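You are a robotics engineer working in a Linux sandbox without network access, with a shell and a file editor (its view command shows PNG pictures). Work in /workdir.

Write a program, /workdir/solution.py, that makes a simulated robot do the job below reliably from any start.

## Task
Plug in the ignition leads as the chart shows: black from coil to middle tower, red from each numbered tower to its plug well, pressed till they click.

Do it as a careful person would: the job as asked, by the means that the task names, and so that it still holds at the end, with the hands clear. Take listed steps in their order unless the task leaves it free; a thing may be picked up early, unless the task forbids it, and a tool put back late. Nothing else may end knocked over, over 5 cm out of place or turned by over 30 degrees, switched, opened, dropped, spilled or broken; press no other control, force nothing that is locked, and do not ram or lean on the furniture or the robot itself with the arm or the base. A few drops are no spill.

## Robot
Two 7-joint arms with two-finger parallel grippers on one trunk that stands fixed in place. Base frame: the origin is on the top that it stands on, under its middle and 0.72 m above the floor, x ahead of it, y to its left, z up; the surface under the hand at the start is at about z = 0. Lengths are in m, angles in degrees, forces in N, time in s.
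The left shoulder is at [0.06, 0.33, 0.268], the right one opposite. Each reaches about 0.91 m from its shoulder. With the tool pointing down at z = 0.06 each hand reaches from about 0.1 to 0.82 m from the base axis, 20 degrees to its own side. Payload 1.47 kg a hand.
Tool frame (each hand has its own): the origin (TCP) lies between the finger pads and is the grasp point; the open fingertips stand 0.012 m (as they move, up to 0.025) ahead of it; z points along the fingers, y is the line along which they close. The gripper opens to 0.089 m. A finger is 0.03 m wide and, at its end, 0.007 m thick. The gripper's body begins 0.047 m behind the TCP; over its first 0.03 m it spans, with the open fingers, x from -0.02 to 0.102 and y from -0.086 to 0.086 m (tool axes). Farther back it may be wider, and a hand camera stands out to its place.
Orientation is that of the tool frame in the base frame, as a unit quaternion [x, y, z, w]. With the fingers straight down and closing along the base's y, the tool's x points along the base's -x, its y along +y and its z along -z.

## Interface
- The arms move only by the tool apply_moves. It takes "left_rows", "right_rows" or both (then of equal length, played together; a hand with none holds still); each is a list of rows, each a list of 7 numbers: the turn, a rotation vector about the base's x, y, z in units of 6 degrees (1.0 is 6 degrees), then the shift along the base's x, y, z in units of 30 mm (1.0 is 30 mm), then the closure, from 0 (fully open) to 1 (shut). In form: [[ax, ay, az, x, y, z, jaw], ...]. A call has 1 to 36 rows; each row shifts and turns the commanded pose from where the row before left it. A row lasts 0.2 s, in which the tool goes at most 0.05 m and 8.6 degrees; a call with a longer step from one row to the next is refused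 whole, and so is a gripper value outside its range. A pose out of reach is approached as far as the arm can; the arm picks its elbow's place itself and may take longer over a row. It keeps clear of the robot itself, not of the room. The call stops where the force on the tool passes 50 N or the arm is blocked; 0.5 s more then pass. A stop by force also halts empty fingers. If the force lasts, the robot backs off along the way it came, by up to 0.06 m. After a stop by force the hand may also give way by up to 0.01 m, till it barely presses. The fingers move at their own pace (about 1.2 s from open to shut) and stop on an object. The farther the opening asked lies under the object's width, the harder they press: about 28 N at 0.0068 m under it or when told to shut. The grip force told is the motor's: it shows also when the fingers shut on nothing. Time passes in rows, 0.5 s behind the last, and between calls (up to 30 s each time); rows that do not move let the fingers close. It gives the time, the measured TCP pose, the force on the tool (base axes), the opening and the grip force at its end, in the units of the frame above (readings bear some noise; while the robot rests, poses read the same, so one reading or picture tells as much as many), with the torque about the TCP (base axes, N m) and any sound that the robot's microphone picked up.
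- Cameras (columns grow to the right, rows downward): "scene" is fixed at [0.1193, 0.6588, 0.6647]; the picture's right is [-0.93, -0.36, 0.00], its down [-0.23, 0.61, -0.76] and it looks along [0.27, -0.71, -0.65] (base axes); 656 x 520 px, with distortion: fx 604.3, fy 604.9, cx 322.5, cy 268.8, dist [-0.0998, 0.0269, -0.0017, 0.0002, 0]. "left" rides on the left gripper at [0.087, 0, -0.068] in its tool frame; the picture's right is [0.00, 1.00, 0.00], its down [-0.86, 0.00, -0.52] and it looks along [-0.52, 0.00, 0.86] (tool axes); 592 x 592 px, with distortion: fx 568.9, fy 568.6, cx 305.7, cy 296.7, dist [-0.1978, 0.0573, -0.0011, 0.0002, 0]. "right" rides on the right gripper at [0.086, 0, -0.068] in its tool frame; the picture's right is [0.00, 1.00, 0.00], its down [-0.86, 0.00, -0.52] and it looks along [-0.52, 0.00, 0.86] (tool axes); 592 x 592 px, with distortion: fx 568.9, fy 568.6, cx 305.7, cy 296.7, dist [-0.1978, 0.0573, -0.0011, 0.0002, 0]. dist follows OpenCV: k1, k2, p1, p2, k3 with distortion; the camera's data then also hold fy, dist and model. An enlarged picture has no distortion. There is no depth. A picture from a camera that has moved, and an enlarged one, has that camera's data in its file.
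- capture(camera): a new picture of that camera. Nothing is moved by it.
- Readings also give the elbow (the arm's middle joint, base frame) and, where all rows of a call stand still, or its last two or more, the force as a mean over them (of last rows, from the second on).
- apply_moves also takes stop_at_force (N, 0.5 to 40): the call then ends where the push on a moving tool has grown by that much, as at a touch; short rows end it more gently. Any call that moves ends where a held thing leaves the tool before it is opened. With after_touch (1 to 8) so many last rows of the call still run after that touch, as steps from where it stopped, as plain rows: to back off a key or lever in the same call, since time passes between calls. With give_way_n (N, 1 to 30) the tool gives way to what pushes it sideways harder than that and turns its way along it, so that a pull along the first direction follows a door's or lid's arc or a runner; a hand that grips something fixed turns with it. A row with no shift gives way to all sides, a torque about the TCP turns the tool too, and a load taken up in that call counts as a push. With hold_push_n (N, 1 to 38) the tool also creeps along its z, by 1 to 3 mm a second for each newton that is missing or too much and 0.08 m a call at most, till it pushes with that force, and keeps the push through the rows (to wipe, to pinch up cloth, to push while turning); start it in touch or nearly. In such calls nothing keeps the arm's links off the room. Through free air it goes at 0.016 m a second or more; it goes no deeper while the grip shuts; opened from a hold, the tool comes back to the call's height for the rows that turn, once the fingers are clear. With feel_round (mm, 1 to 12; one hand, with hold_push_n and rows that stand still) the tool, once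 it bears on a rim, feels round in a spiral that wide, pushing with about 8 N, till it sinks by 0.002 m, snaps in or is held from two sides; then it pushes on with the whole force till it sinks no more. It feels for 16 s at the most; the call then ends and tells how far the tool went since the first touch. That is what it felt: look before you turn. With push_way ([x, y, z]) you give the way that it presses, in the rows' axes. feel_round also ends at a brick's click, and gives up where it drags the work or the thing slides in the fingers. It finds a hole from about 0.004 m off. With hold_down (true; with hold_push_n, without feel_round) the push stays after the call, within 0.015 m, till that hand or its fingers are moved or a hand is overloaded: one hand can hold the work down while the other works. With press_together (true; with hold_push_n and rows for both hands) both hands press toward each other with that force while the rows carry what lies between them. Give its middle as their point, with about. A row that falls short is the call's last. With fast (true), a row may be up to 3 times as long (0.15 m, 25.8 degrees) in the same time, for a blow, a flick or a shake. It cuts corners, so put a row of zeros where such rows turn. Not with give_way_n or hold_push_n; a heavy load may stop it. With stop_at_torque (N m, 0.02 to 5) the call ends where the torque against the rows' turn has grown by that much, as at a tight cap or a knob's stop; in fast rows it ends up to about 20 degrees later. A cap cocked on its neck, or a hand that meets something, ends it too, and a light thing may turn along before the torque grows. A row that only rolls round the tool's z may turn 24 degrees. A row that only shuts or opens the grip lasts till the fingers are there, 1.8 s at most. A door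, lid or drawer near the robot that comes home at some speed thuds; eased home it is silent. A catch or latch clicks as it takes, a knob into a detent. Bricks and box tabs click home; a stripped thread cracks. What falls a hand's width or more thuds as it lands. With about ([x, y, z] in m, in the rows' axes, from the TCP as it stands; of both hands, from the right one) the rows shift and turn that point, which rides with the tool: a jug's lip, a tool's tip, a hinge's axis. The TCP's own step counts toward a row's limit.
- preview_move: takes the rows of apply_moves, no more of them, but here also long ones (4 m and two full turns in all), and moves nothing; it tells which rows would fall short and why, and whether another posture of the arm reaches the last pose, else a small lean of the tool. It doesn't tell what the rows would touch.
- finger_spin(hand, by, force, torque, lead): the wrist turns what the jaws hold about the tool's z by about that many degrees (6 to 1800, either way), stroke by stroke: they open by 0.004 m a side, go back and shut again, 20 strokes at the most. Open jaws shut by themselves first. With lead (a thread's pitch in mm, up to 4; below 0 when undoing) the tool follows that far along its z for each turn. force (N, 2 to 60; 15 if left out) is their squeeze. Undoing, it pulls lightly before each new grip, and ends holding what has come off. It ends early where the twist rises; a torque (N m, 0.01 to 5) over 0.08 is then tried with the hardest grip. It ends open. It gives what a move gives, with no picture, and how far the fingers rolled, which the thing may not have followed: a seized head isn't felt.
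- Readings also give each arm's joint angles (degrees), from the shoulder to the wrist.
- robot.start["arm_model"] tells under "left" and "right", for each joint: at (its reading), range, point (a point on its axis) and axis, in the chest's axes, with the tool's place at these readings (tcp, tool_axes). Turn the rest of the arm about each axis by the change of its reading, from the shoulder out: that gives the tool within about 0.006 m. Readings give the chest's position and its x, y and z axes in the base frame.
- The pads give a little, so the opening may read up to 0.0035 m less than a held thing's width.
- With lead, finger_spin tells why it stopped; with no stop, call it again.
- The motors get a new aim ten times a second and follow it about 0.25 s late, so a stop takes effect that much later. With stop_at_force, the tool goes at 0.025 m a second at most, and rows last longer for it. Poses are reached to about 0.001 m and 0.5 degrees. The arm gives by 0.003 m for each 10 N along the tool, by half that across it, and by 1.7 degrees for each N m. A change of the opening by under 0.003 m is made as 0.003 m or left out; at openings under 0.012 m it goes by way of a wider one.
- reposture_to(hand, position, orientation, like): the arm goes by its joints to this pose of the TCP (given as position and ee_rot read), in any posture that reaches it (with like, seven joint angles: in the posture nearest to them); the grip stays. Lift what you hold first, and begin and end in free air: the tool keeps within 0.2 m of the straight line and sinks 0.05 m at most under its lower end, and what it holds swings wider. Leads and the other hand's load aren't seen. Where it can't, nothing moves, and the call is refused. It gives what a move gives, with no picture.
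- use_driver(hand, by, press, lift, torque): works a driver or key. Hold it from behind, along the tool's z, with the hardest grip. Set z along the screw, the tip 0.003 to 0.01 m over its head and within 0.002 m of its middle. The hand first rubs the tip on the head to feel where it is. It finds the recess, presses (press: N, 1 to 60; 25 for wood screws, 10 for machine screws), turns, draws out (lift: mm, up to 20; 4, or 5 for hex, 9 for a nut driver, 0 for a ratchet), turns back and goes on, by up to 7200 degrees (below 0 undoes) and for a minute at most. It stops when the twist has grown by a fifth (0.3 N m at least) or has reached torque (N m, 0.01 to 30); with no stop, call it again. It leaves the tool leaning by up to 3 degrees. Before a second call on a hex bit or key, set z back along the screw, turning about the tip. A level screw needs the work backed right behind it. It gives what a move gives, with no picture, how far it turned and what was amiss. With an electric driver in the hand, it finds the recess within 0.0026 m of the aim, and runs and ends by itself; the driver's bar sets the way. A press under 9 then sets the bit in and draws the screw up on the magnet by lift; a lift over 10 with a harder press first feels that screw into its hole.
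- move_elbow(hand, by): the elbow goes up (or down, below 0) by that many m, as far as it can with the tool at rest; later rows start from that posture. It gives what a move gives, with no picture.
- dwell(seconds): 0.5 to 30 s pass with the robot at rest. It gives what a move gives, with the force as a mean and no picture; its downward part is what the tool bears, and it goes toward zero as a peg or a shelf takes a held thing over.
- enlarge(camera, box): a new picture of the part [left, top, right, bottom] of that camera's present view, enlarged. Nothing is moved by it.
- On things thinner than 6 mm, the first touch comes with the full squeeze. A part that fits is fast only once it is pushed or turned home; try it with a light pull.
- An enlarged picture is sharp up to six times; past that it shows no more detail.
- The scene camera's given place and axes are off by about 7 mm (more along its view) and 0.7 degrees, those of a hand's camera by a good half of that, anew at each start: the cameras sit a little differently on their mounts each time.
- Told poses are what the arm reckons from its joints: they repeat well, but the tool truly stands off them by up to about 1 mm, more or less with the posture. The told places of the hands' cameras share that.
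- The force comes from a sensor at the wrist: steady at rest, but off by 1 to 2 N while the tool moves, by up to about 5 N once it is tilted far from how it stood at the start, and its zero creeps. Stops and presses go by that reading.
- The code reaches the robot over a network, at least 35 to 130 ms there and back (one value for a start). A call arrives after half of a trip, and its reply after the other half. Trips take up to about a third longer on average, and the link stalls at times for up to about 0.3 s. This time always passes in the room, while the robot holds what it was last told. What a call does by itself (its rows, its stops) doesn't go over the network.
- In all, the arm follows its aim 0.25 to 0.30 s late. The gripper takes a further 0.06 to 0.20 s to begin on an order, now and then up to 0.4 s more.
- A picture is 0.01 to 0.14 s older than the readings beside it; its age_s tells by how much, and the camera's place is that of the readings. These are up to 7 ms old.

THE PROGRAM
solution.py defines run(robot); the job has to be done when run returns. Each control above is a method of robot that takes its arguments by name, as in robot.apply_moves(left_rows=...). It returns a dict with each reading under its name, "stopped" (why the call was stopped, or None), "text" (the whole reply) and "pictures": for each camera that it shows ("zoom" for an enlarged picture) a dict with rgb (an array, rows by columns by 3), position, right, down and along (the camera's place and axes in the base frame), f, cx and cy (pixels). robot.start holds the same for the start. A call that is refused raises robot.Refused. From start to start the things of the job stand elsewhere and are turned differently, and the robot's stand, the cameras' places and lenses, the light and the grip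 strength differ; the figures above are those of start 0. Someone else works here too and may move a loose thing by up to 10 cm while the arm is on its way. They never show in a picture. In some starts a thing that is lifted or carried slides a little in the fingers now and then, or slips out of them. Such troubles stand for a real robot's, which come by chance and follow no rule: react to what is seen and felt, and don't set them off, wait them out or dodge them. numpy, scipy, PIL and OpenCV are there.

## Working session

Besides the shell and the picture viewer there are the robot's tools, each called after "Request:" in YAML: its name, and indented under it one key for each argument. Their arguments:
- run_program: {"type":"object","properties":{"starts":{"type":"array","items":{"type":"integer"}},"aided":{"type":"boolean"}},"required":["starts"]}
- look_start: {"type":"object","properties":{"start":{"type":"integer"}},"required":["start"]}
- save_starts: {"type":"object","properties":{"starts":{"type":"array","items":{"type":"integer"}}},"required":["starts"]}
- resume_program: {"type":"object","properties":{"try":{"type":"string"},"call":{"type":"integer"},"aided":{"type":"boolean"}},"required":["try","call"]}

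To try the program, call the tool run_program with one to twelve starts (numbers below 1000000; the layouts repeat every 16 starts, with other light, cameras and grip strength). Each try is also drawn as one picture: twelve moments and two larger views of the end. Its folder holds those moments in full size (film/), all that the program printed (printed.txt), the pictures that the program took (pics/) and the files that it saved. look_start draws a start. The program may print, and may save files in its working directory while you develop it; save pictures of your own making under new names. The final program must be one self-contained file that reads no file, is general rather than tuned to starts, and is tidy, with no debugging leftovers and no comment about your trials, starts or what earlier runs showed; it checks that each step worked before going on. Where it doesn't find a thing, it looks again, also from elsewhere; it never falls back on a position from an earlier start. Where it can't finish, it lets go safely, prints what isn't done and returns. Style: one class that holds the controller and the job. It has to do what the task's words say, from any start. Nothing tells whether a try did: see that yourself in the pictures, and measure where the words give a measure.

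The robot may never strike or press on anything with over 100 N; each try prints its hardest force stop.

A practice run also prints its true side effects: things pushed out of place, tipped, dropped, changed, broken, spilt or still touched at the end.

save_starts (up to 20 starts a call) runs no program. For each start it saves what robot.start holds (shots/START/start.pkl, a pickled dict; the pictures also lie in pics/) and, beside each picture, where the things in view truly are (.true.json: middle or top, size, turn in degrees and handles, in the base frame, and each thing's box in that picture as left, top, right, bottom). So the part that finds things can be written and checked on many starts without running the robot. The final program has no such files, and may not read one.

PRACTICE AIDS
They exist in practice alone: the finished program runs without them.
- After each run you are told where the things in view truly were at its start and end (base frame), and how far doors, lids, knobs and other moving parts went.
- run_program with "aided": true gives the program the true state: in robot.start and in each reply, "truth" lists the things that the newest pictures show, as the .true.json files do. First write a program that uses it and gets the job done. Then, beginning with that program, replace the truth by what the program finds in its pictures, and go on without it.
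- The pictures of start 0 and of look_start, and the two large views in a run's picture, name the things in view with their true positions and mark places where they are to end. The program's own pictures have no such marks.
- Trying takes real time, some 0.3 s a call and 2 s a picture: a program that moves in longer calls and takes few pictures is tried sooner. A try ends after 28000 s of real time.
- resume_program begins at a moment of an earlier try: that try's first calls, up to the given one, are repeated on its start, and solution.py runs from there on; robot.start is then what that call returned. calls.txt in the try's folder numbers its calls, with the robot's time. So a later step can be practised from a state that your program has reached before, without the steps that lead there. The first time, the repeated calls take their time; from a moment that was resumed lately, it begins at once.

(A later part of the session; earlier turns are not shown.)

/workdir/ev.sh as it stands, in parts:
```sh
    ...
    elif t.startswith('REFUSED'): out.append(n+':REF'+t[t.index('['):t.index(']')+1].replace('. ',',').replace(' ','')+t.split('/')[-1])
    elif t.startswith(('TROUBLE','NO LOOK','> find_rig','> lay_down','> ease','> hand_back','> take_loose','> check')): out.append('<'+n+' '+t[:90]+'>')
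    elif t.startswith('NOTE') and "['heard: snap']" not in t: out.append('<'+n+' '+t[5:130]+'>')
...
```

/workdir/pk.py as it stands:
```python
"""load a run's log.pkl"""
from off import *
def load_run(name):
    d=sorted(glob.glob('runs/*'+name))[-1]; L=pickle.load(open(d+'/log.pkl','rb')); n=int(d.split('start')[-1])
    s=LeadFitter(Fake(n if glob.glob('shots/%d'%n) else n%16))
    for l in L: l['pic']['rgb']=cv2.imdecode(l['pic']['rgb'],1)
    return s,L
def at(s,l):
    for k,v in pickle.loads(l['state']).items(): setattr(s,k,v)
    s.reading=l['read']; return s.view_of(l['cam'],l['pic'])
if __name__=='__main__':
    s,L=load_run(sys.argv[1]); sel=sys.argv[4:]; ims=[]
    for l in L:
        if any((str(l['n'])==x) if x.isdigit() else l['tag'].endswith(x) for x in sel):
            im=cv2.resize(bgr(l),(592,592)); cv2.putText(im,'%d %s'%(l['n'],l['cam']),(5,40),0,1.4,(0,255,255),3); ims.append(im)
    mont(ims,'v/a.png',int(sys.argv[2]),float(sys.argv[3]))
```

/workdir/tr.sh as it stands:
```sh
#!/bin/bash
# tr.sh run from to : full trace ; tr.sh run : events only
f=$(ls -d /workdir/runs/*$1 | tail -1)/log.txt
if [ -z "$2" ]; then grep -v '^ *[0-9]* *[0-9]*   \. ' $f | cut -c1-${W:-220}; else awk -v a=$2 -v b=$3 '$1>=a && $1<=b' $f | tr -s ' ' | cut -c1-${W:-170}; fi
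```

Request:
run_program:
  starts: [0,1,3,4,5,6,7,8,9,10,11,12]
  aided: true

```text
start 0: the program ran to its end; ended at 662 s after 381 calls; force stops 0; side effects: none; picture: runs/019_start0/film.png
truly, at the start (base frame, m): coil lead middle [0.167, -0.025, 0.005]; short lead boot middle [0.175, 0.115, 0.009], turned 25.0 degrees; short lead boot middle [0.16, -0.164, 0.009], turned 175.0 degrees; spark plug lead middle [0.226, -0.054, 0.005]; short lead boot middle [0.24, 0.13, 0.009], turned 168.0 degrees; long lead boot middle [0.203, -0.246, 0.009], turned -14.0 degrees; spark plug lead middle [0.262, 0.067, 0.005]; short lead boot middle [0.265, 0.252, 0.009], turned 4.0 degrees; long lead boot middle [0.256, -0.126, 0.009], turned 179.0 degrees; spark plug lead middle [0.302, -0.007, 0.005]; short lead boot middle [0.31, 0.177, 0.009], turned -1.0 degrees; long lead boot middle [0.294, -0.2, 0.009], turned 180.0 degrees; ignition rig middle [0.42, 0.06, 0.046], turned -100.0 degrees; ignition chart middle [0.61, 0.009, 0.133], turned -95.0 degrees
truly, at the end (base frame, m): coil lead middle [0.451, 0.163, 0.176]; short lead boot middle [0.448, 0.218, 0.104], turned -80.0 degrees; short lead boot middle [0.432, 0.121, 0.102], turned -131.0 degrees; spark plug lead middle [0.409, 0.053, 0.18]; short lead boot middle [0.401, 0.126, 0.098], turned -10.0 degrees; long lead boot middle [0.411, 0.006, 0.063], turned 170.0 degrees; spark plug lead middle [0.418, 0.016, 0.179]; short lead boot middle [0.441, 0.093, 0.098], turned 28.0 degrees; long lead boot middle [0.403, -0.043, 0.063], turned 169.0 degrees; spark plug lead middle [0.426, 0.022, 0.162]; short lead boot middle [0.449, 0.144, 0.099], turned -47.0 degrees; long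 lead boot middle [0.394, -0.092, 0.063], turned -151.0 degrees; ignition rig middle [0.42, 0.06, 0.046], turned -100.0 degrees
Setback: the left hand has no hold on its boot.
All leads are plugged in.
plugged 8 real 1014 s

start 1: the program ran to its end; ended at 650 s after 382 calls; force stops 0; side effects: none; picture: runs/019_start1/film.png
truly, at the start (base frame, m): coil lead middle [0.193, 0.043, 0.005]; short lead boot middle [0.183, 0.182, 0.009], turned 15.0 degrees; short lead boot middle [0.203, -0.097, 0.009], turned -178.0 degrees; spark plug lead middle [0.27, 0.118, 0.005]; short lead boot middle [0.287, 0.302, 0.009], turned 172.0 degrees; long lead boot middle [0.235, -0.071, 0.009], turned -14.0 degrees; spark plug lead middle [0.265, 0.058, 0.011]; short lead boot middle [0.193, 0.228, 0.009], turned 23.0 degrees; long lead boot middle [0.325, -0.125, 0.009], turned -163.0 degrees; spark plug lead middle [0.339, 0.032, 0.005]; short lead boot middle [0.33, 0.217, 0.009], turned 4.0 degrees; long lead boot middle [0.348, -0.16, 0.009], turned -175.0 degrees; ignition chart middle [0.609, 0.076, 0.133], turned -83.0 degrees; ignition rig middle [0.425, -0.013, 0.046], turned -86.0 degrees; fuse box lid middle [0.361, -0.523, 0.03], turned -87.0 degrees; main fuse middle [0.244, -0.484, 0.006], turned -87.0 degrees
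truly, at the end (base frame, m): coil lead middle [0.43, 0.094, 0.176]; short lead boot middle [0.415, 0.147, 0.104], turned -42.0 degrees; short lead boot middle [0.422, 0.048, 0.102], turned -121.0 degrees; spark plug lead middle [0.438, -0.049, 0.162]; short lead boot middle [0.434, 0.075, 0.098], turned -27.0 degrees; long lead boot middle [0.435, -0.168, 0.063], turned -136.0 degrees; spark plug lead middle [0.428, -0.05, 0.18]; short lead boot middle [0.437, 0.023, 0.098], turned 169.0 degrees; long lead boot middle [0.432, -0.118, 0.064], turned 70.0 degrees; spark plug lead middle [0.415, -0.018, 0.181]; short lead boot middle [0.391, 0.047, 0.098], turned -28.0 degrees; long lead boot middle [0.429, -0.068, 0.063], turned -116.0 degrees; ignition rig middle [0.425, -0.013, 0.046], turned -86.0 degrees
Setback: the left hand has no hold on its boot.
Setback: the boot is not where it was seen.
All leads are plugged in.
plugged 8 real 1018 s

start 3: the program ran to its end; ended at 607 s after 363 calls; force stops 0; side effects: none; picture: runs/019_start3/film.png
truly, at the start (base frame, m): coil lead middle [0.148, 0.074, 0.005]; short lead boot middle [0.162, -0.064, 0.009], turned -176.0 degrees; spark plug lead middle [0.2, 0.028, 0.005]; long lead boot middle [0.182, -0.164, 0.009], turned 177.0 degrees; spark plug lead middle [0.261, 0.126, 0.005]; long lead boot middle [0.246, -0.067, 0.009], turned 178.0 degrees; spark plug lead middle [0.317, 0.006, 0.005]; short lead boot middle [0.327, 0.19, 0.009], turned -2.0 degrees; long lead boot middle [0.306, -0.187, 0.009], turned 179.0 degrees; ignition rig middle [0.415, 0.022, 0.046], turned -92.0 degrees; ignition chart middle [0.597, 0.042, 0.133], turned -91.0 degrees; fuse box lid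 middle [0.297, -0.496, 0.03], turned -91.0 degrees
truly, at the end (base frame, m): coil lead middle [0.434, 0.128, 0.175]; short lead boot middle [0.42, 0.182, 0.104], turned -60.0 degrees; short lead boot middle [0.418, 0.083, 0.102], turned -123.0 degrees; spark plug lead middle [0.419, -0.023, 0.179]; short lead boot middle [0.43, 0.057, 0.098], turned 32.0 degrees; long lead boot middle [0.412, -0.084, 0.063], turned -172.0 degrees; spark plug lead middle [0.426, -0.013, 0.161]; short lead boot middle [0.432, 0.109, 0.098], turned 67.0 degrees; long lead boot middle [0.41, -0.133, 0.064], turned -146.0 degrees; spark plug lead middle [0.404, 0.013, 0.18]; short lead boot middle [0.387, 0.084, 0.098], turned -16.0 degrees; long lead boot middle [0.413, -0.034, 0.063], turned -174.0 degrees; ignition rig middle [0.415, 0.022, 0.046], turned -92.0 degrees
Setback: the left hand has no hold on its boot.
All leads are plugged in.
plugged 8 real 958 s

start 4: the program ran to its end; ended at 662 s after 379 calls; force stops 0; side effects: none; picture: runs/019_start4/film.png
truly, at the start (base frame, m): coil lead middle [0.11, -0.068, 0.005]; short lead boot middle [0.091, 0.07, 0.009], turned 36.0 degrees; short lead boot middle [0.128, -0.206, 0.009], turned -174.0 degrees; spark plug lead middle [0.193, -0.061, 0.005]; short lead boot middle [0.217, 0.122, 0.009], turned -6.0 degrees; long lead boot middle [0.168, -0.252, 0.009], turned 174.0 degrees; spark plug lead middle [0.235, -0.146, 0.005]; short lead boot middle [0.257, 0.037, 0.009], turned -6.0 degrees; long lead boot middle [0.211, -0.337, 0.009], turned 175.0 degrees; spark plug lead middle [0.299, -0.027, 0.005]; short lead boot middle [0.338, 0.154, 0.009], turned -11.0 degrees; long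 lead boot middle [0.257, -0.215, 0.009], turned 170.0 degrees; ignition chart middle [0.573, -0.152, 0.133], turned -98.0 degrees; ignition rig middle [0.381, -0.147, 0.046], turned -95.0 degrees; fuse box lid middle [0.205, -0.643, 0.03], turned -98.0 degrees
truly, at the end (base frame, m): coil lead middle [0.402, -0.042, 0.177]; short lead boot middle [0.395, 0.013, 0.105], turned -67.0 degrees; short lead boot middle [0.387, -0.086, 0.103], turned -131.0 degrees; spark plug lead middle [0.37, -0.152, 0.181]; short lead boot middle [0.356, -0.083, 0.098], turned 38.0 degrees; long lead boot middle [0.376, -0.202, 0.063], turned -170.0 degrees; spark plug lead middle [0.389, -0.182, 0.162]; short lead boot middle [0.402, -0.061, 0.098], turned -32.0 degrees; long lead boot middle [0.368, -0.301, 0.063], turned -126.0 degrees; spark plug lead middle [0.382, -0.192, 0.179]; short lead boot middle [0.398, -0.112, 0.098], turned 27.0 degrees; long lead boot middle [0.372, -0.252, 0.063], turned 162.0 degrees; ignition rig middle [0.381, -0.147, 0.046], turned -95.0 degrees; ignition chart middle [0.573, -0.152, 0.133], turned -98.0 degrees
Setback: the left hand has no hold on its boot.
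All leads are plugged in.
plugged 8 real 1041 s

start 5: the program ran to its end; ended at 662 s after 389 calls; force stops 0; side effects: none; picture: runs/019_start5/film.png
truly, at the start (base frame, m): coil lead middle [0.199, 0.078, 0.005]; short lead boot middle [0.198, 0.218, 0.009], turned 9.0 degrees; short lead boot middle [0.201, -0.061, 0.009], turned 178.0 degrees; spark plug lead middle [0.223, -0.014, 0.005]; short lead boot middle [0.27, 0.165, 0.009], turned 5.0 degrees; long lead boot middle [0.17, -0.199, 0.009], turned 168.0 degrees; spark plug lead middle [0.272, 0.067, 0.005]; short lead boot middle [0.301, 0.249, 0.009], turned 172.0 degrees; long lead boot middle [0.218, -0.118, 0.009], turned -22.0 degrees; spark plug lead middle [0.316, -0.038, 0.005]; short lead boot middle [0.378, 0.136, 0.009], turned -9.0 degrees; long lead boot middle [0.243, -0.216, 0.009], turned -31.0 degrees; ignition rig middle [0.452, -0.039, 0.046], turned -95.0 degrees; ignition chart middle [0.629, 0.017, 0.133], turned -94.0 degrees
truly, at the end (base frame, m): coil lead middle [0.475, 0.067, 0.176]; short lead boot middle [0.466, 0.121, 0.104], turned -63.0 degrees; short lead boot middle [0.458, 0.022, 0.103], turned -129.0 degrees; spark plug lead middle [0.453, -0.083, 0.179]; short lead boot middle [0.469, -0.004, 0.098], turned 34.0 degrees; long lead boot middle [0.443, -0.144, 0.063], turned 159.0 degrees; spark plug lead middle [0.461, -0.074, 0.161]; short lead boot middle [0.473, 0.047, 0.098], turned 13.0 degrees; long lead boot middle [0.439, -0.193, 0.063], turned -145.0 degrees; spark plug lead middle [0.44, -0.046, 0.181]; short lead boot middle [0.427, 0.025, 0.098], turned -7.0 degrees; long lead boot middle [0.447, -0.094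, 0.065], turned -172.0 degrees; ignition rig middle [0.452, -0.039, 0.046], turned -95.0 degrees
Setback: laid.
All leads are plugged in.
plugged 8 real 1033 s

start 6: the program ran to its end; ended at 635 s after 316 calls; force stops 0; side effects: none; picture: runs/019_start6/film.png
truly, at the start (base frame, m): coil lead middle [0.279, 0.097, 0.032]; short lead boot middle [0.153, 0.149, 0.009], turned 45.0 degrees; short lead boot middle [0.397, 0.046, 0.083], turned -177.0 degrees; spark plug lead middle [0.176, -0.047, 0.01]; short lead boot middle [0.126, 0.13, 0.008], turned -167.0 degrees; long lead boot middle [0.259, -0.22, 0.009], turned 28.0 degrees; spark plug lead middle [0.274, -0.029, 0.005]; short lead boot middle [0.243, 0.153, 0.009], turned 11.0 degrees; long lead boot middle [0.306, -0.219, 0.009], turned -168.0 degrees; spark plug lead middle [0.323, -0.02, 0.005]; short lead boot middle [0.29, 0.161, 0.009], turned 11.0 degrees; long lead boot middle [0.356, -0.211, 0.009], turned -168.0 degrees; ignition chart middle [0.598, 0.057, 0.133], turned -81.0 degrees; ignition rig middle [0.414, 0.023, 0.046], turned -85.0 degrees
truly, at the end (base frame, m): coil lead middle [0.412, 0.131, 0.178]; short lead boot middle [0.401, 0.183, 0.105], turned -46.0 degrees; short lead boot middle [0.409, 0.085, 0.102], turned -123.0 degrees; spark plug lead middle [0.176, -0.047, 0.01]; short lead boot middle [0.126, 0.13, 0.008], turned -167.0 degrees; long lead boot middle [0.259, -0.22, 0.009], turned 28.0 degrees; spark plug lead middle [0.393, -0.025, 0.125]; short lead boot middle [0.338, 0.092, 0.023], turned -8.0 degrees; long lead boot middle [0.427, -0.131, 0.064], turned -121.0 degrees; spark plug lead middle [0.323, -0.02,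 0.005]; short lead boot middle [0.29, 0.161, 0.009], turned 11.0 degrees; long lead boot middle [0.356, -0.211, 0.009], turned -168.0 degrees; fuse box lid middle [0.387, -0.532, 0.03], turned -81.0 degrees; main fuse middle [0.266, -0.506, 0.006], turned -81.0 degrees
Setback: lost.
Setback: the boot did not go into the well 3.
Setback: the boot did not go into the tower 3.
Setback: the boot did not go into the tower 3.
Setback: the boot did not go into the tower 3.
Setback: the boot did not go into the tower 3.
Setback: the boot did not go into the tower 3.
Setback: the boot did not go into the tower 3.
Setback: the boot did not go into the tower 3.
Setback: no way for the left hand to carry its boot.
Traceback (most recent call last):
  File "solution.py", line 1413, in run
    try: s.run()
         ~~~~~^^
  File "solution.py", line 1302, in run
    if all(self.fit_lead(lead) for lead in LEADS):
       ~~~^^^^^^^^^^^^^^^^^^^^^^^^^^^^^^^^^^^^^^^
  File "solution.py", line 1302, in <genexpr>
    if all(self.fit_lead(lead) for lead in LEADS):
           ~~~~~~~~~~~~~^^^^^^
  File "solution.py", line 1364, in fit_lead
    assert super().fit_lead(lead),'lead failed'
           ~~~~~~~~~~~~~~~~^^^^^^
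AssertionError: lead failed

plugged 3 real 1089 s

start 7: the program ran to its end; ended at 720 s after 421 calls; force stops 0; side effects: none; picture: runs/019_start7/film.png
truly, at the start (base frame, m): coil lead middle [0.165, -0.17, 0.005]; short lead boot middle [0.136, -0.034, 0.009], turned 40.0 degrees; short lead boot middle [0.194, -0.306, 0.009], turned -170.0 degrees; spark plug lead middle [0.223, -0.048, 0.005]; short lead boot middle [0.186, 0.133, 0.009], turned 13.0 degrees; long lead boot middle [0.262, -0.237, 0.009], turned -166.0 degrees; spark plug lead middle [0.273, -0.082, 0.005]; short lead boot middle [0.236, 0.099, 0.009], turned 13.0 degrees; long lead boot middle [0.311, -0.271, 0.009], turned -166.0 degrees; spark plug lead middle [0.333, -0.133, 0.005]; short lead boot middle [0.291, 0.046, 0.009], turned 9.0 degrees; long lead boot middle [0.403, -0.312, 0.009], turned -153.0 degrees; ignition rig middle [0.401, -0.01, 0.046], turned -83.0 degrees; ignition chart middle [0.594, -0.01, 0.133], turned -79.0 degrees
truly, at the end (base frame, m): coil lead middle [0.397, 0.097, 0.177]; short lead boot middle [0.381, 0.15, 0.104], turned -70.0 degrees; short lead boot middle [0.394, 0.051, 0.102], turned -113.0 degrees; spark plug lead middle [0.41, -0.016, 0.152]; short lead boot middle [0.417, 0.121, 0.072], turned -14.0 degrees; long lead boot middle [0.414, -0.114, 0.064], turned -162.0 degrees; spark plug lead middle [0.403, -0.088, 0.142]; short lead boot middle [0.411, 0.028, 0.098], turned 27.0 degrees; long lead boot middle [0.401, -0.221, 0.029], turned 149.0 degrees; spark plug lead middle [0.415, -0.044, 0.163]; short lead boot middle [0.404, 0.079, 0.099], turned -20.0 degrees; long lead boot middle [0.42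, -0.163, 0.064], turned -127.0 degrees; main fuse middle [0.297, -0.593, 0.006], turned -78.0 degrees; fuse box lid middle [0.419, -0.614, 0.03], turned -78.0 degrees
Setback: fault.
Setback: the left hand has no hold on its boot.
Setback: the loose boot is not where a hand can take it.
Setback: the loose boot is not where a hand can take it.
Setback: no boot of the lead lies where a hand can take it.
Setback: no boot of the lead lies where a hand can take it.
Setback: no boot of the lead lies where a hand can take it.
Setback: no boot of the lead lies where a hand can take it.
Setback: no boot of the lead lies where a hand can take it.
Setback: no boot of the lead lies where a hand can take it.
Setback: no boot of the lead lies where a hand can take it.
Setback: no boot of the lead lies where a hand can take it.
Traceback (most recent call last):
  File "solution.py", line 1413, in run
    try: s.run()
         ~~~~~^^
  File "solution.py", line 1302, in run
    if all(self.fit_lead(lead) for lead in LEADS):
       ~~~^^^^^^^^^^^^^^^^^^^^^^^^^^^^^^^^^^^^^^^
  File "solution.py", line 1302, in <genexpr>
    if all(self.fit_lead(lead) for lead in LEADS):
           ~~~~~~~~~~~~~^^^^^^
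  File "solution.py", line 1364, in fit_lead
    assert super().fit_lead(lead),'lead failed'
           ~~~~~~~~~~~~~~~~^^^^^^
AssertionError: lead failed

plugged 6 real 1022 s

start 8: the program ran to its end; ended at 448 s after 256 calls; force stops 0; side effects: none; picture: runs/019_start8/film.png
truly, at the start (base frame, m): coil lead middle [0.171, 0.1, 0.005]; short lead boot middle [0.195, 0.237, 0.009], turned -1.0 degrees; short lead boot middle [0.147, -0.038, 0.009], turned 168.0 degrees; spark plug lead middle [0.226, -0.108, 0.005]; short lead boot middle [0.187, 0.073, 0.009], turned -177.0 degrees; long lead boot middle [0.256, -0.298, 0.009], turned 6.0 degrees; spark plug lead middle [0.222, -0.043, 0.008]; short lead boot middle [0.254, 0.139, 0.008], turned -10.0 degrees; long lead boot middle [0.173, -0.23, 0.009], turned 166.0 degrees; spark plug lead middle [0.293, 0.073, 0.005]; short lead boot middle [0.312, 0.256, 0.009], turned -4.0 degrees; long lead boot middle [0.272, -0.119, 0.009], turned 176.0 degrees; ignition chart middle [0.575, -0.071, 0.133], turned -94.0 degrees; ignition rig middle [0.395, 0.01, 0.046], turned -97.0 degrees
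truly, at the end (base frame, m): coil lead middle [0.395, 0.209, 0.178]; short lead boot middle [0.416, 0.259, 0.104], turned -87.0 degrees; short lead boot middle [0.369, 0.172, 0.102], turned -155.0 degrees; spark plug lead middle [0.206, -0.106, 0.005]; short lead boot middle [0.185, 0.076, 0.009], turned 0.0 degrees; long lead boot middle [0.256, -0.292, 0.009], turned -162.0 degrees; spark plug lead middle [0.204, -0.04, 0.007]; short lead boot middle [0.259, 0.134, 0.009], turned -27.0 degrees; long lead boot middle [0.181, -0.231, 0.009], turned -179.0 degrees; spark plug lead middle [0.176, 0.084, 0.009]; short lead boot middle [0.193, 0.266, 0.009], turned -163.0 degrees; long lead boot middle [0.149, -0.108, 0.009], turned -12.0 degrees; main fuse middle [0.137, -0.504, 0.006], turned -95.0 degrees; fuse box lid middle [0.248, -0.559, 0.03], turned -95.0 degrees; ignition rig middle [0.34, 0.118, 0.046], turned -118.0 degrees
Setback: lost.
Setback: fault.
Setback: the left arm did not get to its place.
Setback: the rig has moved.
Setback: the right arm has no way aside.
Setback: the right arm has no way aside.
Setback: the right arm has no way aside.
Setback: the right arm has no way aside.
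Setback: the right arm has no way aside.
Setback: the right arm has no way aside.
Setback: the right arm has no way aside.
Setback: the right arm has no way aside.
Traceback (most recent call last):
  File "solution.py", line 1413, in run
    try: s.run()
         ~~~~~^^
  File "solution.py", line 1302, in run
    if all(self.fit_lead(lead) for lead in LEADS):
       ~~~^^^^^^^^^^^^^^^^^^^^^^^^^^^^^^^^^^^^^^^
  File "solution.py", line 1302, in <genexpr>
    if all(self.fit_lead(lead) for lead in LEADS):
           ~~~~~~~~~~~~~^^^^^^
  File "solution.py", line 1364, in fit_lead
    assert super().fit_lead(lead),'lead failed'
           ~~~~~~~~~~~~~~~~^^^^^^
AssertionError: lead failed

plugged 4 real 736 s

start 9: the program ran to its end; ended at 643 s after 379 calls; force stops 0; side effects: none; picture: runs/019_start9/film.png
truly, at the start (base frame, m): coil lead middle [0.181, -0.042, 0.005]; short lead boot middle [0.159, 0.096, 0.009], turned 19.0 degrees; short lead boot middle [0.204, -0.18, 0.009], turned -173.0 degrees; spark plug lead middle [0.378, -0.129, 0.005]; short lead boot middle [0.328, 0.049, 0.008], turned 18.0 degrees; long lead boot middle [0.418, -0.318, 0.008], turned -169.0 degrees; spark plug lead middle [0.269, 0.046, 0.005]; short lead boot middle [0.258, 0.23, 0.009], turned 5.0 degrees; long lead boot middle [0.28, -0.147, 0.009], turned -174.0 degrees; spark plug lead middle [0.344, 0.106, 0.011]; short lead boot middle [0.39, 0.283, 0.009], turned -13.0 degrees; long lead boot middle [0.253, -0.06, 0.01], turned 164.0 degrees; ignition rig middle [0.45, -0.04, 0.049], turned -81.0 degrees; ignition chart middle [0.607, 0.031, 0.133], turned -81.0 degrees; fuse box lid middle [0.399, -0.559, 0.03], turned -81.0 degrees
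truly, at the end (base frame, m): coil lead middle [0.458, 0.071, 0.176]; short lead boot middle [0.438, 0.122, 0.105], turned -49.0 degrees; short lead boot middle [0.451, 0.024, 0.102], turned -115.0 degrees; spark plug lead middle [0.447, -0.045, 0.181]; short lead boot middle [0.42, 0.021, 0.098], turned -23.0 degrees; long lead boot middle [0.463, -0.092, 0.063], turned -149.0 degrees; spark plug lead middle [0.473, -0.072, 0.162]; short lead boot middle [0.461, 0.051, 0.098], turned 6.0 degrees; long lead boot middle [0.475, -0.191, 0.063], turned -131.0 degrees; spark plug lead middle [0.467, -0.08, 0.179]; short lead boot middle [0.467, 0.0, 0.098], turned 72.0 degrees; long lead boot middle [0.469, -0.142, 0.063], turned 173.0 degrees; ignition rig middle [0.457, -0.038, 0.046], turned -83.0 degrees
All leads are plugged in.
plugged 8 real 947 s

start 10: the program ran to its end; ended at 392 s after 215 calls; force stops 0; side effects: none; picture: runs/019_start10/film.png
truly, at the start (base frame, m): coil lead middle [0.149, -0.04, 0.005]; short lead boot middle [0.109, 0.094, 0.009], turned 45.0 degrees; short lead boot middle [0.188, -0.173, 0.009], turned -166.0 degrees; spark plug lead middle [0.21, 0.021, 0.005]; short lead boot middle [0.157, 0.197, 0.009], turned 18.0 degrees; long lead boot middle [0.265, -0.165, 0.009], turned -162.0 degrees; spark plug lead middle [0.28, -0.06, 0.005]; short lead boot middle [0.258, 0.123, 0.009], turned 8.0 degrees; long lead boot middle [0.302, -0.252, 0.009], turned -171.0 degrees; spark plug lead middle [0.326, -0.076, 0.005]; short lead boot middle [0.307, 0.107, 0.009], turned 7.0 degrees; long lead boot middle [0.346, -0.268, 0.009], turned -172.0 degrees; ignition rig middle [0.423, 0.022,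 0.046], turned -75.0 degrees; ignition chart middle [0.615, 0.021, 0.133], turned -80.0 degrees
truly, at the end (base frame, m): coil lead middle [0.297, -0.063, 0.007]; short lead boot middle [0.283, 0.076, 0.009], turned -167.0 degrees; short lead boot middle [0.308, -0.202, 0.009], turned 2.0 degrees; spark plug lead middle [0.211, 0.021, 0.005]; short lead boot middle [0.157, 0.197, 0.009], turned 18.0 degrees; long lead boot middle [0.264, -0.165, 0.009], turned -164.0 degrees; spark plug lead middle [0.28, -0.063, 0.005]; short lead boot middle [0.258, 0.12, 0.009], turned 7.0 degrees; long lead boot middle [0.299, -0.255, 0.009], turned -175.0 degrees; spark plug lead middle [0.326, -0.076, 0.005]; short lead boot middle [0.307, 0.107, 0.009], turned 6.0 degrees; long lead boot middle [0.346, -0.268, 0.009], turned -174.0 degrees; main fuse middle [0.297, -0.549, 0.006], turned -80.0 degrees; fuse box lid middle [0.418, -0.573, 0.03], turned -80.0 degrees
Setback: laid.
Setback: the right hand did not get down to the boot.
Setback: the left hand did not get down to the boot.
Setback: the right hand did not get down to the boot.
Setback: the left hand did not get down to the boot.
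Setback: the right hand did not get down to the boot.
Setback: the left hand did not get down to the boot.
Setback: the right hand did not get down to the boot.
Traceback (most recent call last):
  File "solution.py", line 1413, in run
    try: s.run()
         ~~~~~^^
  File "solution.py", line 1302, in run
    if all(self.fit_lead(lead) for lead in LEADS):
       ~~~^^^^^^^^^^^^^^^^^^^^^^^^^^^^^^^^^^^^^^^
  File "solution.py", line 1302, in <genexpr>
    if all(self.fit_lead(lead) for lead in LEADS):
           ~~~~~~~~~~~~~^^^^^^
  File "solution.py", line 1364, in fit_lead
    assert super().fit_lead(lead),'lead failed'
           ~~~~~~~~~~~~~~~~^^^^^^
AssertionError: lead failed

plugged 0 real 476 s

start 11: the program ran to its end; ended at 706 s after 408 calls; force stops 0; side effects: none; picture: runs/019_start11/film.png
truly, at the start (base frame, m): coil lead middle [0.157, -0.053, 0.005]; short lead boot middle [0.173, 0.085, 0.009], turned 22.0 degrees; short lead boot middle [0.14, -0.192, 0.009], turned 171.0 degrees; spark plug lead middle [0.239, 0.155, 0.005]; long lead boot middle [0.273, -0.035, 0.008], turned -169.0 degrees; spark plug lead middle [0.258, 0.075, 0.013]; short lead boot middle [0.296, 0.255, 0.009], turned 167.0 degrees; long lead boot middle [0.237, -0.116, 0.008], turned -6.0 degrees; spark plug lead middle [0.285, -0.028, 0.005]; short lead boot middle [0.269, 0.156, 0.009], turned 6.0 degrees; long lead boot middle [0.301, -0.22, 0.009], turned -175.0 degrees; ignition rig middle [0.402, 0.027, 0.046], turned -80.0 degrees; ignition chart middle [0.587, 0.077, 0.133], turned -85.0 degrees; fuse box lid middle [0.336, -0.496, 0.03], turned -85.0 degrees
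truly, at the end (base frame, m): coil lead middle [0.393, 0.137, 0.176]; short lead boot middle [0.375, 0.185, 0.104], turned -122.0 degrees; short lead boot middle [0.392, 0.088, 0.102], turned -31.0 degrees; spark plug lead middle [0.412, -0.016, 0.179]; short lead boot middle [0.41, 0.065, 0.098], turned 58.0 degrees; long lead boot middle [0.421, -0.077, 0.063], turned 173.0 degrees; spark plug lead middle [0.391, 0.016, 0.18]; short lead boot middle [0.362, 0.083, 0.098], turned -13.0 degrees; long lead boot middle [0.412, -0.027, 0.063], turned -161.0 degrees; spark plug lead middle [0.417, -0.004, 0.162]; short lead boot middle [0.401, 0.116, 0.098], turned -19.0 degrees; long lead boot middle [0.429, -0.125, 0.064], turned -76.0 degrees; ignition rig middle [0.402, 0.027, 0.046], turned -80.0 degrees
Setback: the left hand has no hold on its boot.
Setback: the right hand has no hold on its boot.
All leads are plugged in.
plugged 8 real 1033 s

start 12: the program ran to its end; ended at 781 s after 468 calls; force stops 0; side effects: none; picture: runs/019_start12/film.png
truly, at the start (base frame, m): coil lead middle [0.169, 0.176, 0.005]; short lead boot middle [0.155, 0.315, 0.009], turned 34.0 degrees; short lead boot middle [0.183, 0.037, 0.009], turned -176.0 degrees; spark plug lead middle [0.236, 0.148, 0.005]; short lead boot middle [0.221, 0.332, 0.009], turned 6.0 degrees; long lead boot middle [0.251, -0.044, 0.009], turned -173.0 degrees; spark plug lead middle [0.288, 0.045, 0.005]; short lead boot middle [0.277, 0.229, 0.009], turned 5.0 degrees; long lead boot middle [0.299, -0.148, 0.009], turned -175.0 degrees; spark plug lead middle [0.316, 0.177, 0.005]; short lead boot middle [0.306, 0.361, 0.009], turned 4.0 degrees; long lead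 boot middle [0.326, -0.016, 0.009], turned -175.0 degrees; ignition rig middle [0.424, 0.085, 0.046], turned -84.0 degrees; ignition chart middle [0.603, 0.169, 0.133], turned -82.0 degrees
truly, at the end (base frame, m): coil lead middle [0.426, 0.192, 0.176]; short lead boot middle [0.407, 0.245, 0.104], turned -51.0 degrees; short lead boot middle [0.419, 0.146, 0.102], turned -118.0 degrees; spark plug lead middle [0.415, 0.076, 0.181]; short lead boot middle [0.388, 0.144, 0.098], turned 5.0 degrees; long lead boot middle [0.43, 0.03, 0.063], turned -165.0 degrees; spark plug lead middle [0.44, 0.051, 0.162]; short lead boot middle [0.429, 0.174, 0.098], turned -21.0 degrees; long lead boot middle [0.441, -0.069, 0.063], turned -137.0 degrees; spark plug lead middle [0.435, 0.042, 0.18]; short lead boot middle [0.435, 0.122, 0.098], turned 45.0 degrees; long lead boot middle [0.436, -0.019, 0.064], turned -165.0 degrees; ignition rig middle [0.424, 0.085, 0.046], turned -84.0 degrees
Setback: laid.
Setback: lost.
Setback: the rig's sockets are not in sight.
All leads are plugged in.
plugged 8 real 1169 s
```

```bash
cd /workdir && cat > evs.sh <<'E'
#!/bin/bash
./ev.sh "$1" | sed -E 's/\|[0-9]+:(mid|coil|w[123]|t[123]) click//g; s/[0-9]+:REF\[[^]]*\][a-z_]*( |$)/r /g; s/[0-9]+:REF\[[^]]*\]REFUSED[^;]*; nothing moved [a-z_]*/r/g; s/ +/ /g' | grep -vE '^[0-9]+:pick (r )*[RL] (r )*[RL] *(r *)*$' | cut -c1-${W:-500}
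E
chmod +x evs.sh; for n in 6 7 8 10; do W=1100 ./evs.sh "019_start$n"; done
```

```text
== 019_start6
<0 > find_rig> 
23:pick L R r <65 TROUBLE FAULT middle tower lost right> <65 TROUBLE lost plug/bring_to_socket> <65 > hand_back> <76 > find_rig> spot_rig off None <80 NO LOOK right ['find_rig']> R |104:mid ERR[-0.7 1.2 6.8] grip[-1.7, -0.2, 8.7]/1.9 feel click |125:coil ERR[-2.5 6.1 0. ] grip[-2.2, 6.0, 0.7]/-2.3 feel click <137 > lay_down> 
140:pick R L (30,0,0) |182:w3 ERR[-0.7 0.7 5.4] grip[-1.7, 0.6, 6.1]/4.3 feel <188 TROUBLE the boot did not go into the well 3 plug> |188:w3 ERR[-1.8 -0. 5.9] grip[-4.4, 0.0, 6.9]/8.2 feel stall click |221:t3 ERR[-2. 5. -4.6] grip[1.1, 6.2, -4.1]/-1.2 feel <227 TROUBLE the boot did not go into the tower 3 plug> |227:t3 ERR[-2.6 5.6 -4.5] grip[-1.1, 5.7, -2.3]/4.6 feel <233 TROUBLE the boot did not go into the tower 3 plug> <233 > find_rig> spot_rig off None |247:t3 ERR[-2.1 6.1 -5.4] grip[-1.1, 5.9, -0.4]/10.2 feel <253 TROUBLE the boot did not go into the tower 3 plug> |253:t3 ERR[-2.2 5. -5.1] grip[-1.5, 6.3, -0.6]/10.0 feel <259 TROUBLE the boot did not go into the tower 3 plug> |259:t3 ERR[-2.7 5.9 -5.7] grip[-1.6, 6.2, 0.1]/11.9 feel <265 TROUBLE the boot did not go into the tower 3 plug> <265 > find_rig> spot_rig off None |278:t3 ERR[-2.2 4.9 -4.5] grip[-1.5, 5.9, 0.5]/12.5 feel <284 TROUBLE the boot did not go into the tower 3 plug> |284:t3 ERR[-2.9 5. -6. ] grip[-2.8, 5.9, 0.6]/16.9 feel <290 TROUBLE the boot did not go into the tower 3 plug> <290 > lay_down> r <292 left ['ca
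AssertionError: lead failed
== 019_start7
<0 > find_rig> 
22:pick R L |78:coil <82 TROUBLE FAULT coil in left> <85 TROUBLE fault plug/enter> stall stall click <126 > lay_down> 
129:pick L R <202 > lay_down> 
206:pick R L r |243:w2 feel click <257 right ['let_go'] ["right hand out of reach, approached as far as the arm can: row 4 (row 4: the arm would meet the robot's bo> r <265 TROUBLE FAULT tower 2 over left> <270 TROUBLE the left hand has no hold on its boot plug/bring_to_socket> <270 > take_loose_end left> <285 TROUBLE the loose boot is not where a hand can take it take_loose_end> <285 > take_loose_end left> <302 TROUBLE the loose boot is not where a hand can take it take_loose_end> <302 > take_loose_end left> L |320:t2 grip[-1.1, -0.5, -7.9]/0.6 stall click <348 > lay_down> 
353:pick <360 TROUBLE no boot of the lead lies where a hand can take it pick_up> 
360:pick spot_rig off None <370 TROUBLE no boot of the lead lies where a hand can take it pick_up> 
370:pick <380 TROUBLE no boot of the lead lies where a hand can take it pick_up> 
380:pick <387 TROUBLE no boot of the lead lies where a hand can take it pick_up> 
387:pick <393 TROUBLE no boot of the lead lies where a hand can take it pick_up> 
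393:pick spot_rig off None <402 TROUBLE no boot of the lead lies where a hand can take it pick_up> 
402:pick <412 TROUBLE no boot of the lead lies where a hand can take it pick_up> 
412:pick <418 TROUBLE no boot of the lead lies where a hand can take it pick_up> <418 > lay_down> 
AssertionError: lead failed
== 019_start8
<0 > find_rig> 
21:pick L R |58:mid grip[0.3, -0.0, -3.2]/-8.1 click |77:coil grip[-0.1, 0.4, 2.3]/7.1 click <90 > lay_down> 
92:pick R L (30,0,0) <130 TROUBLE FAULT well 3 lost right> <130 TROUBLE lost plug/bring_to_socket> <130 > hand_back> <139 > find_rig> spot_rig off None <148 NO LOOK left ['find_rig']> L (30,0,0) |168:w3 grip[0.5, -0.4, 5.1]/12.6 click |192:t3 <196 TROUBLE FAULT tower 3 in left> <199 TROUBLE fault plug/enter> stall stall stall <236 > lay_down> r r r <240 left ['park'] ['heard: pop, thud, thud', 'stopped (left hand): the held thing left the tool; the commanded pose is now the me> <240 TROUBLE the left arm did not get to its place park> 
240:pick spot_rig off 164.7 <246 TROUBLE the rig has moved pick_up/check_rig> <246 > find_rig> spot_rig off 164.7 <253 TROUBLE the right arm has no way aside find_rig/park> <253 > find_rig> <253 TROUBLE the right arm has no way aside find_rig/survey/park> <253 > find_rig> <253 TROUBLE the right arm has no way aside find_rig/survey/park> <253 > find_rig> <253 TROUBLE the right arm has no way aside find_rig/survey/park> <253 > find_rig> <253 TROUBLE the right arm has no way aside find_rig/survey/park> <253 > find_rig> <253 TROUBLE the right arm has no way aside find_rig/survey/park> <253 > find_rig> <253 TROUBLE the right arm has no way aside find_rig/survey/park> <253 > lay_down> <253 TROUBLE the right arm has no way aside park> 
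AssertionError: lead failed
== 019_start10
<0 > find_rig> 
22:pick R L <59 TROUBLE FAULT middle tower lay right> <59 > lay_down> <59 > hand_back> <79 TROUBLE laid plug/bring_to_socket> 
79:pick spot_rig off None R <98 TROUBLE the right hand did not get down to the boot pick_up/take> 
98:pick L <120 TROUBLE the left hand did not get down to the boot pick_up/take> 
120:pick R <137 TROUBLE the right hand did not get down to the boot pick_up/take> 
137:pick L <158 TROUBLE the left hand did not get down to the boot pick_up/take> 
158:pick spot_rig off None R <175 TROUBLE the right hand did not get down to the boot pick_up/take> 
175:pick L <197 TROUBLE the left hand did not get down to the boot pick_up/take> 
197:pick R <213 TROUBLE the right hand did not get down to the boot pick_up/take> <213 > lay_down> 
AssertionError: lead failed
```

```bash
cd /workdir && sed -i "s/'> lay_down',//" ev.sh; W=150 ./tr.sh 019_start10 84 122 | grep -v "repos\|lying" | head -50; python3 pk.py 019_start10 4 0.62 pick_up/take; python3 -c "
import cv2
im=cv2.imread('v/a.png'); cv2.imwrite('v/a.png',im[:734])"
```

```text
 89 159 . apply right [ 191.5 -240.1 297.4] F [ 0.3 -0.3 0.2] w 88.9/88.9 [ 79 -49 5 150 152 -76 -92] ['survey']
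 90 159 spot_rig off None
 90 159 > take right
 91 162 . apply right [ 191.5 -240.1 297.3] F [ 0.2 -0.4 0. ] w 88.9/29.6 [ 79 -49 5 150 152 -76 -92] ['take']
 93 170 < approach (0, 0, 0)
 94 170 fit 1 black [ 308.3 -213.1 10.3] [ 5.5 -99.8 0.9] 0.71 err(ax,lat,deep) [-0.4 0.8 1.3] ang [0.6 0.5]
 94 170 fit 1 black [ 308.3 -213.1 10.2] [ 5.5 -99.8 0.5] 0.71 err(ax,lat,deep) [-0.4 0.8 1.2] ang [0.6 0.3]
 94 170 fit 1 black [ 308.3 -213.2 8.5] [ 5.3 -99.9 0. ] 0.71 err(ax,lat,deep) [-0.2 0.8 -0.5] ang [ 0.6 -0. ]
 95 172 . apply right [ 306.9 -182.6 56. ] F [0.4 0.1 0.5] w 88.9/29.6 [ 85 14 -33 140 -23 66 154] ['take']
 96 172 fit 1 black [ 308.1 -213.5 8.9] [ 5.2 -99.9 1.6] 0.71 err(ax,lat,deep) [ 0. 0.6 -0.1] ang [0.5 0.9]
 96 172 fit 1 black [ 308.1 -213.5 9. ] [ 5.2 -99.8 1.8] 0.71 err(ax,lat,deep) [ 0. 0.6 -0. ] ang [0.5 1. ]
 96 172 fit 1 black [ 308.1 -213.5 8.5] [ 5.1 -99.9 0. ] 0.71 err(ax,lat,deep) [ 0.1 0.6 -0.5] ang [0.4 0. ]
 97 174 . apply right [ 306.8 -182.8 33.4] F [ 0. -0.1 3.1] w 88.9/29.6 [ 83 18 -32 140 -22 61 154] ['take']
 98 175 . apply right [ 306.4 -183.8 83.1] F [ 0.6 0.1 -0.1] w 88.9/29.6 [ 85 9 -33 140 -25 70 154] ['take']
 98 175 TROUBLE the right hand did not get down to the boot pick_up/take
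 98 175 > pick_up
107 191 . apply right [ 231.8 -119.6 297.2] F [ 0.1 -0.1 0. ] w 88.9/88.9 [ 70 -55 4 154 -28 73 79] ['survey']
108 191 spot_rig off 3.2
110 196 > take left
111 198 . apply left [299.9 450.6 300.4] F [ 0.4 -0.1 -0.2] w 29.3/88.9 [ 10 -42 -30 135 -11 89 59] ['take']
115 215 < approach (0, 0, 0)
116 215 fit 1 black [279.4 87.1 7.3] [-22.3 97.5 0.5] 0.69 err(ax,lat,deep) [-0.1 -0.5 -1.7] ang [-2.4 0.3]
116 215 fit 1 black [279.4 87.1 7.3] [-22.3 97.5 0.7] 0.69 err(ax,lat,deep) [-0.1 -0.5 -1.7] ang [-2.4 0.4]
116 215 fit 1 black [279.5 87. 8.5] [-22.2 97.5 0. ] 0.69 err(ax,lat,deep) [-0.2 -0.5 -0.5] ang [-2.4 -0. ]
117 216 . apply left [285.8 57.5 55.8] F [ 0.2 -0.4 0. ] w 29.3/88.9 [ 81 66 -41 78 -164 -88 -37] ['take']
118 216 fit 1 black [279.7 87.1 8.1] [-22.2 97.5 1.8] 0.71 err(ax,lat,deep) [-0.1 -0.7 -0.9] ang [-2.4 1. ]
118 216 fit 1 black [279.7 87.2 7.9] [-22.2 97.5 1.8] 0.71 err(ax,lat,deep) [-0.1 -0.7 -1.1] ang [-2.4 1. ]
118 216 fit 1 black [279.7 87.1 8.5] [-22.2 97.5 0. ] 0.71 err(ax,lat,deep) [-0.2 -0.7 -0.5] ang [-2.4 -0. ]
119 219 . apply left [286.9 57.9 34.8] F [ 0.5 -0.2 2. ] w 29.3/88.9 [ 80 69 -40 76 -163 -87 -37] ['take']
120 220 . apply left [286.8 57.7 84.6] F [ 0.4 0.3 -0.2] w 29.3/88.9 [ 82 63 -42 79 -165 -90 -38] ['take']
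120 220 TROUBLE the left hand did not get down to the boot pick_up/take
120 220 > pick_up
```

View /workdir/v/a.png

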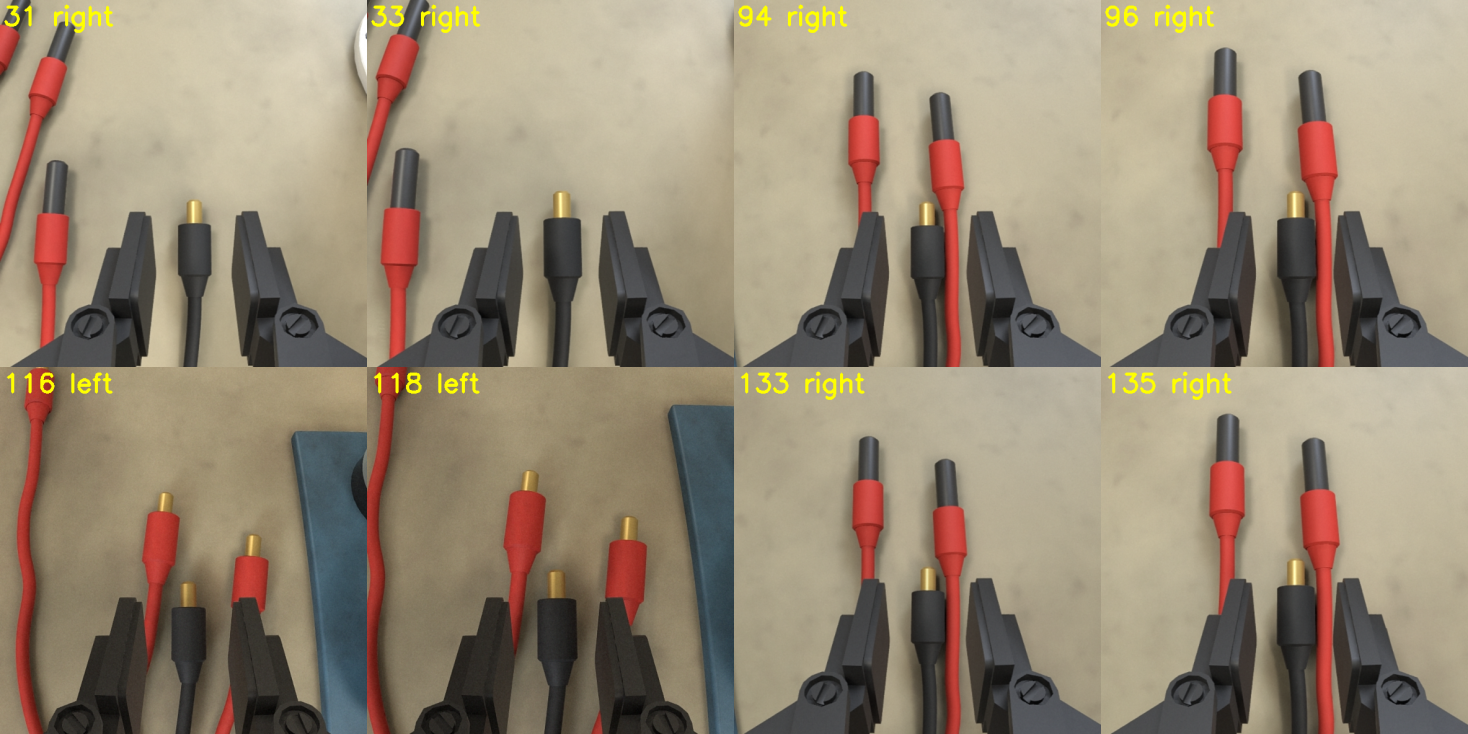

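```bash
cd /workdir && W=190 ./tr.sh 019_start8 192 240 | grep -v "\['press'\]" | head -60; python3 pk.py 019_start8 5 0.5 191 192 tip_showing; ls runs/019_start8/film
```

```text
192 358 . repos right [ 440.6 -147.6 221.5] F [-0.5 0.1 0.2] w 16.7/21.7 [ 80 -29 -66 138 15 48 91] ['watch']
192 358 > aim left tower 3
194 358 held [0.67, 0.76, 0.65] err(ax,lat,deep) [-0.2 -0.3 1.1] ang [-0.4 1.4]
195 359 . apply left [406.7 104.7 139.7] F [-1. 0.3 1.5] w 16.7/21.7 [ -5 -15 45 150 158 6 34] ['aim']
195 359 aim (2, array([-0.6, 0.2])) grip [-0.7 0.2 4.1] piv 1.8 rig [395. 10.5 0. ] -97.3 ([0.395, 0.01, 0.046], -97.0)
196 362 . apply left [406.6 105. 125.9] F [-2.5 1.1 8.1] w 16.7/21.7 [-11 -13 50 150 163 9 28] ['enter']
196 362 TROUBLE FAULT tower 3 in left
197 363 . apply left [406.4 106.1 126.5] F [0.5 2.9 2.2] w 30.1/21.7 [-12 -14 50 150 164 9 27] ['enter']
198 366 . dwell right [ 440.5 -147.9 221.8] F [-0.5 0. -0.1] w 30.1/21.7 [ 80 -29 -65 138 15 48 92] ['enter']
199 367 . apply left [406.6 105.6 126.4] F [-1.6 0.5 1.5] w 16.7/21.7 [-11 -13 49 150 163 8 28] ['enter']
199 367 TROUBLE fault plug/enter
199 367 > plug left
199 367 > press_home left tower 3
211 385 < press False
212 386 . apply left [400. 110.1 111.5] F [-0.2 0.3 1.4] w 22.3/21.7 [-14 -12 53 151 167 10 23] ['press_home']
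214 388 . apply left [402.9 108.8 113.6] F [-1.3 0.9 0.9] w 22.3/21.7 [-12 -11 51 150 164 8 25] ['press_home']
215 390 . apply left [402.6 108. 113.7] F [-0.8 0.3 1.6] w 16.4/21.7 [-12 -11 51 150 164 9 25] ['press_home']
226 406 < press False
227 407 . apply left [400.9 109.6 112.9] F [-0.3 0.4 1.3] w 22.0/21.7 [-13 -11 51 150 164 8 26] ['press_home']
229 409 . apply left [403. 108.6 116.2] F [-4.2 5.1 -1.8] w 22.0/21.7 [-12 -11 50 149 163 7 26] ['press_home']
230 410 . apply left [405.3 105.4 119.4] F [-2.1 0.5 0.2] w 16.4/21.7 [-12 -11 50 149 164 7 26] ['press_home']
232 414 < press False
234 414 seat tower 3 tip 0.2 [array([-12.6, 8.2, 0.6])]
234 414 < press_home True
235 415 . apply left [404.3 107.5 114.1] F [-0.1 3. 2. ] w 21.7/21.7 [-14 -11 52 150 166 8 23] ['let_go']
236 417 . apply left [367.5 129.3 133.1] F [0. 0.1 1.2] w 22.0/21.7 [ 8 -22 36 158 152 5 44] ['let_go']
236 417 > lay_down
237 420 . repos right [ 406.3 -301.7 263.6] F [-0.3 0.1 -0.2] w 22.0/21.7 [ 43 -34 -46 136 3 69 73] ['park']
238 421 . repos right [ 300.2 -449.6 300. ] F [-0.1 0. -0.2] w 22.0/21.7 [ 8 -42 -29 135 -10 88 57] ['park']
239 424 . repos left [325.4 154.3 318.2] F [-0.2 -4.5 -3.8] w 27.3/21.7 [ 34 -34 36 148 131 -45 95] ['park']
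239 424 REFUSED reposture_to left [ 12. -36. 10. 142. 65. 21. 71.] it found no way there; nothing moved park
239 424 REFUSED reposture_to left [ -9. -35. 25. 141. 72. 22. 62.] it found no way there; nothing moved park
239 424 REFUSED reposture_to left [ 29. -42. -1. 141. 56. 23. 82.] it found no way there; nothing moved park
240 427 . repos left [249. 63.7 533.8] F [-2.4 0.3 2.2] w 22.0/21.7 [ 86 -46 0 122 133 -50 28] ['park']
240 427 NOTE left ['park'] ['heard: pop, thud, thud', 'stopped (left hand): the held thing left the tool; the commanded pose is now the measured one']
240 427 TROUBLE the left arm did not get to its place park
240 427 > pick_up
00_0s.png
01_27s.png
02_49s.png
03_77s.png
04_103s.png
05_123s.png
06_159s.png
07_189s.png
08_242s.png
09_310s.png
10_366s.png
11_448s.png
```

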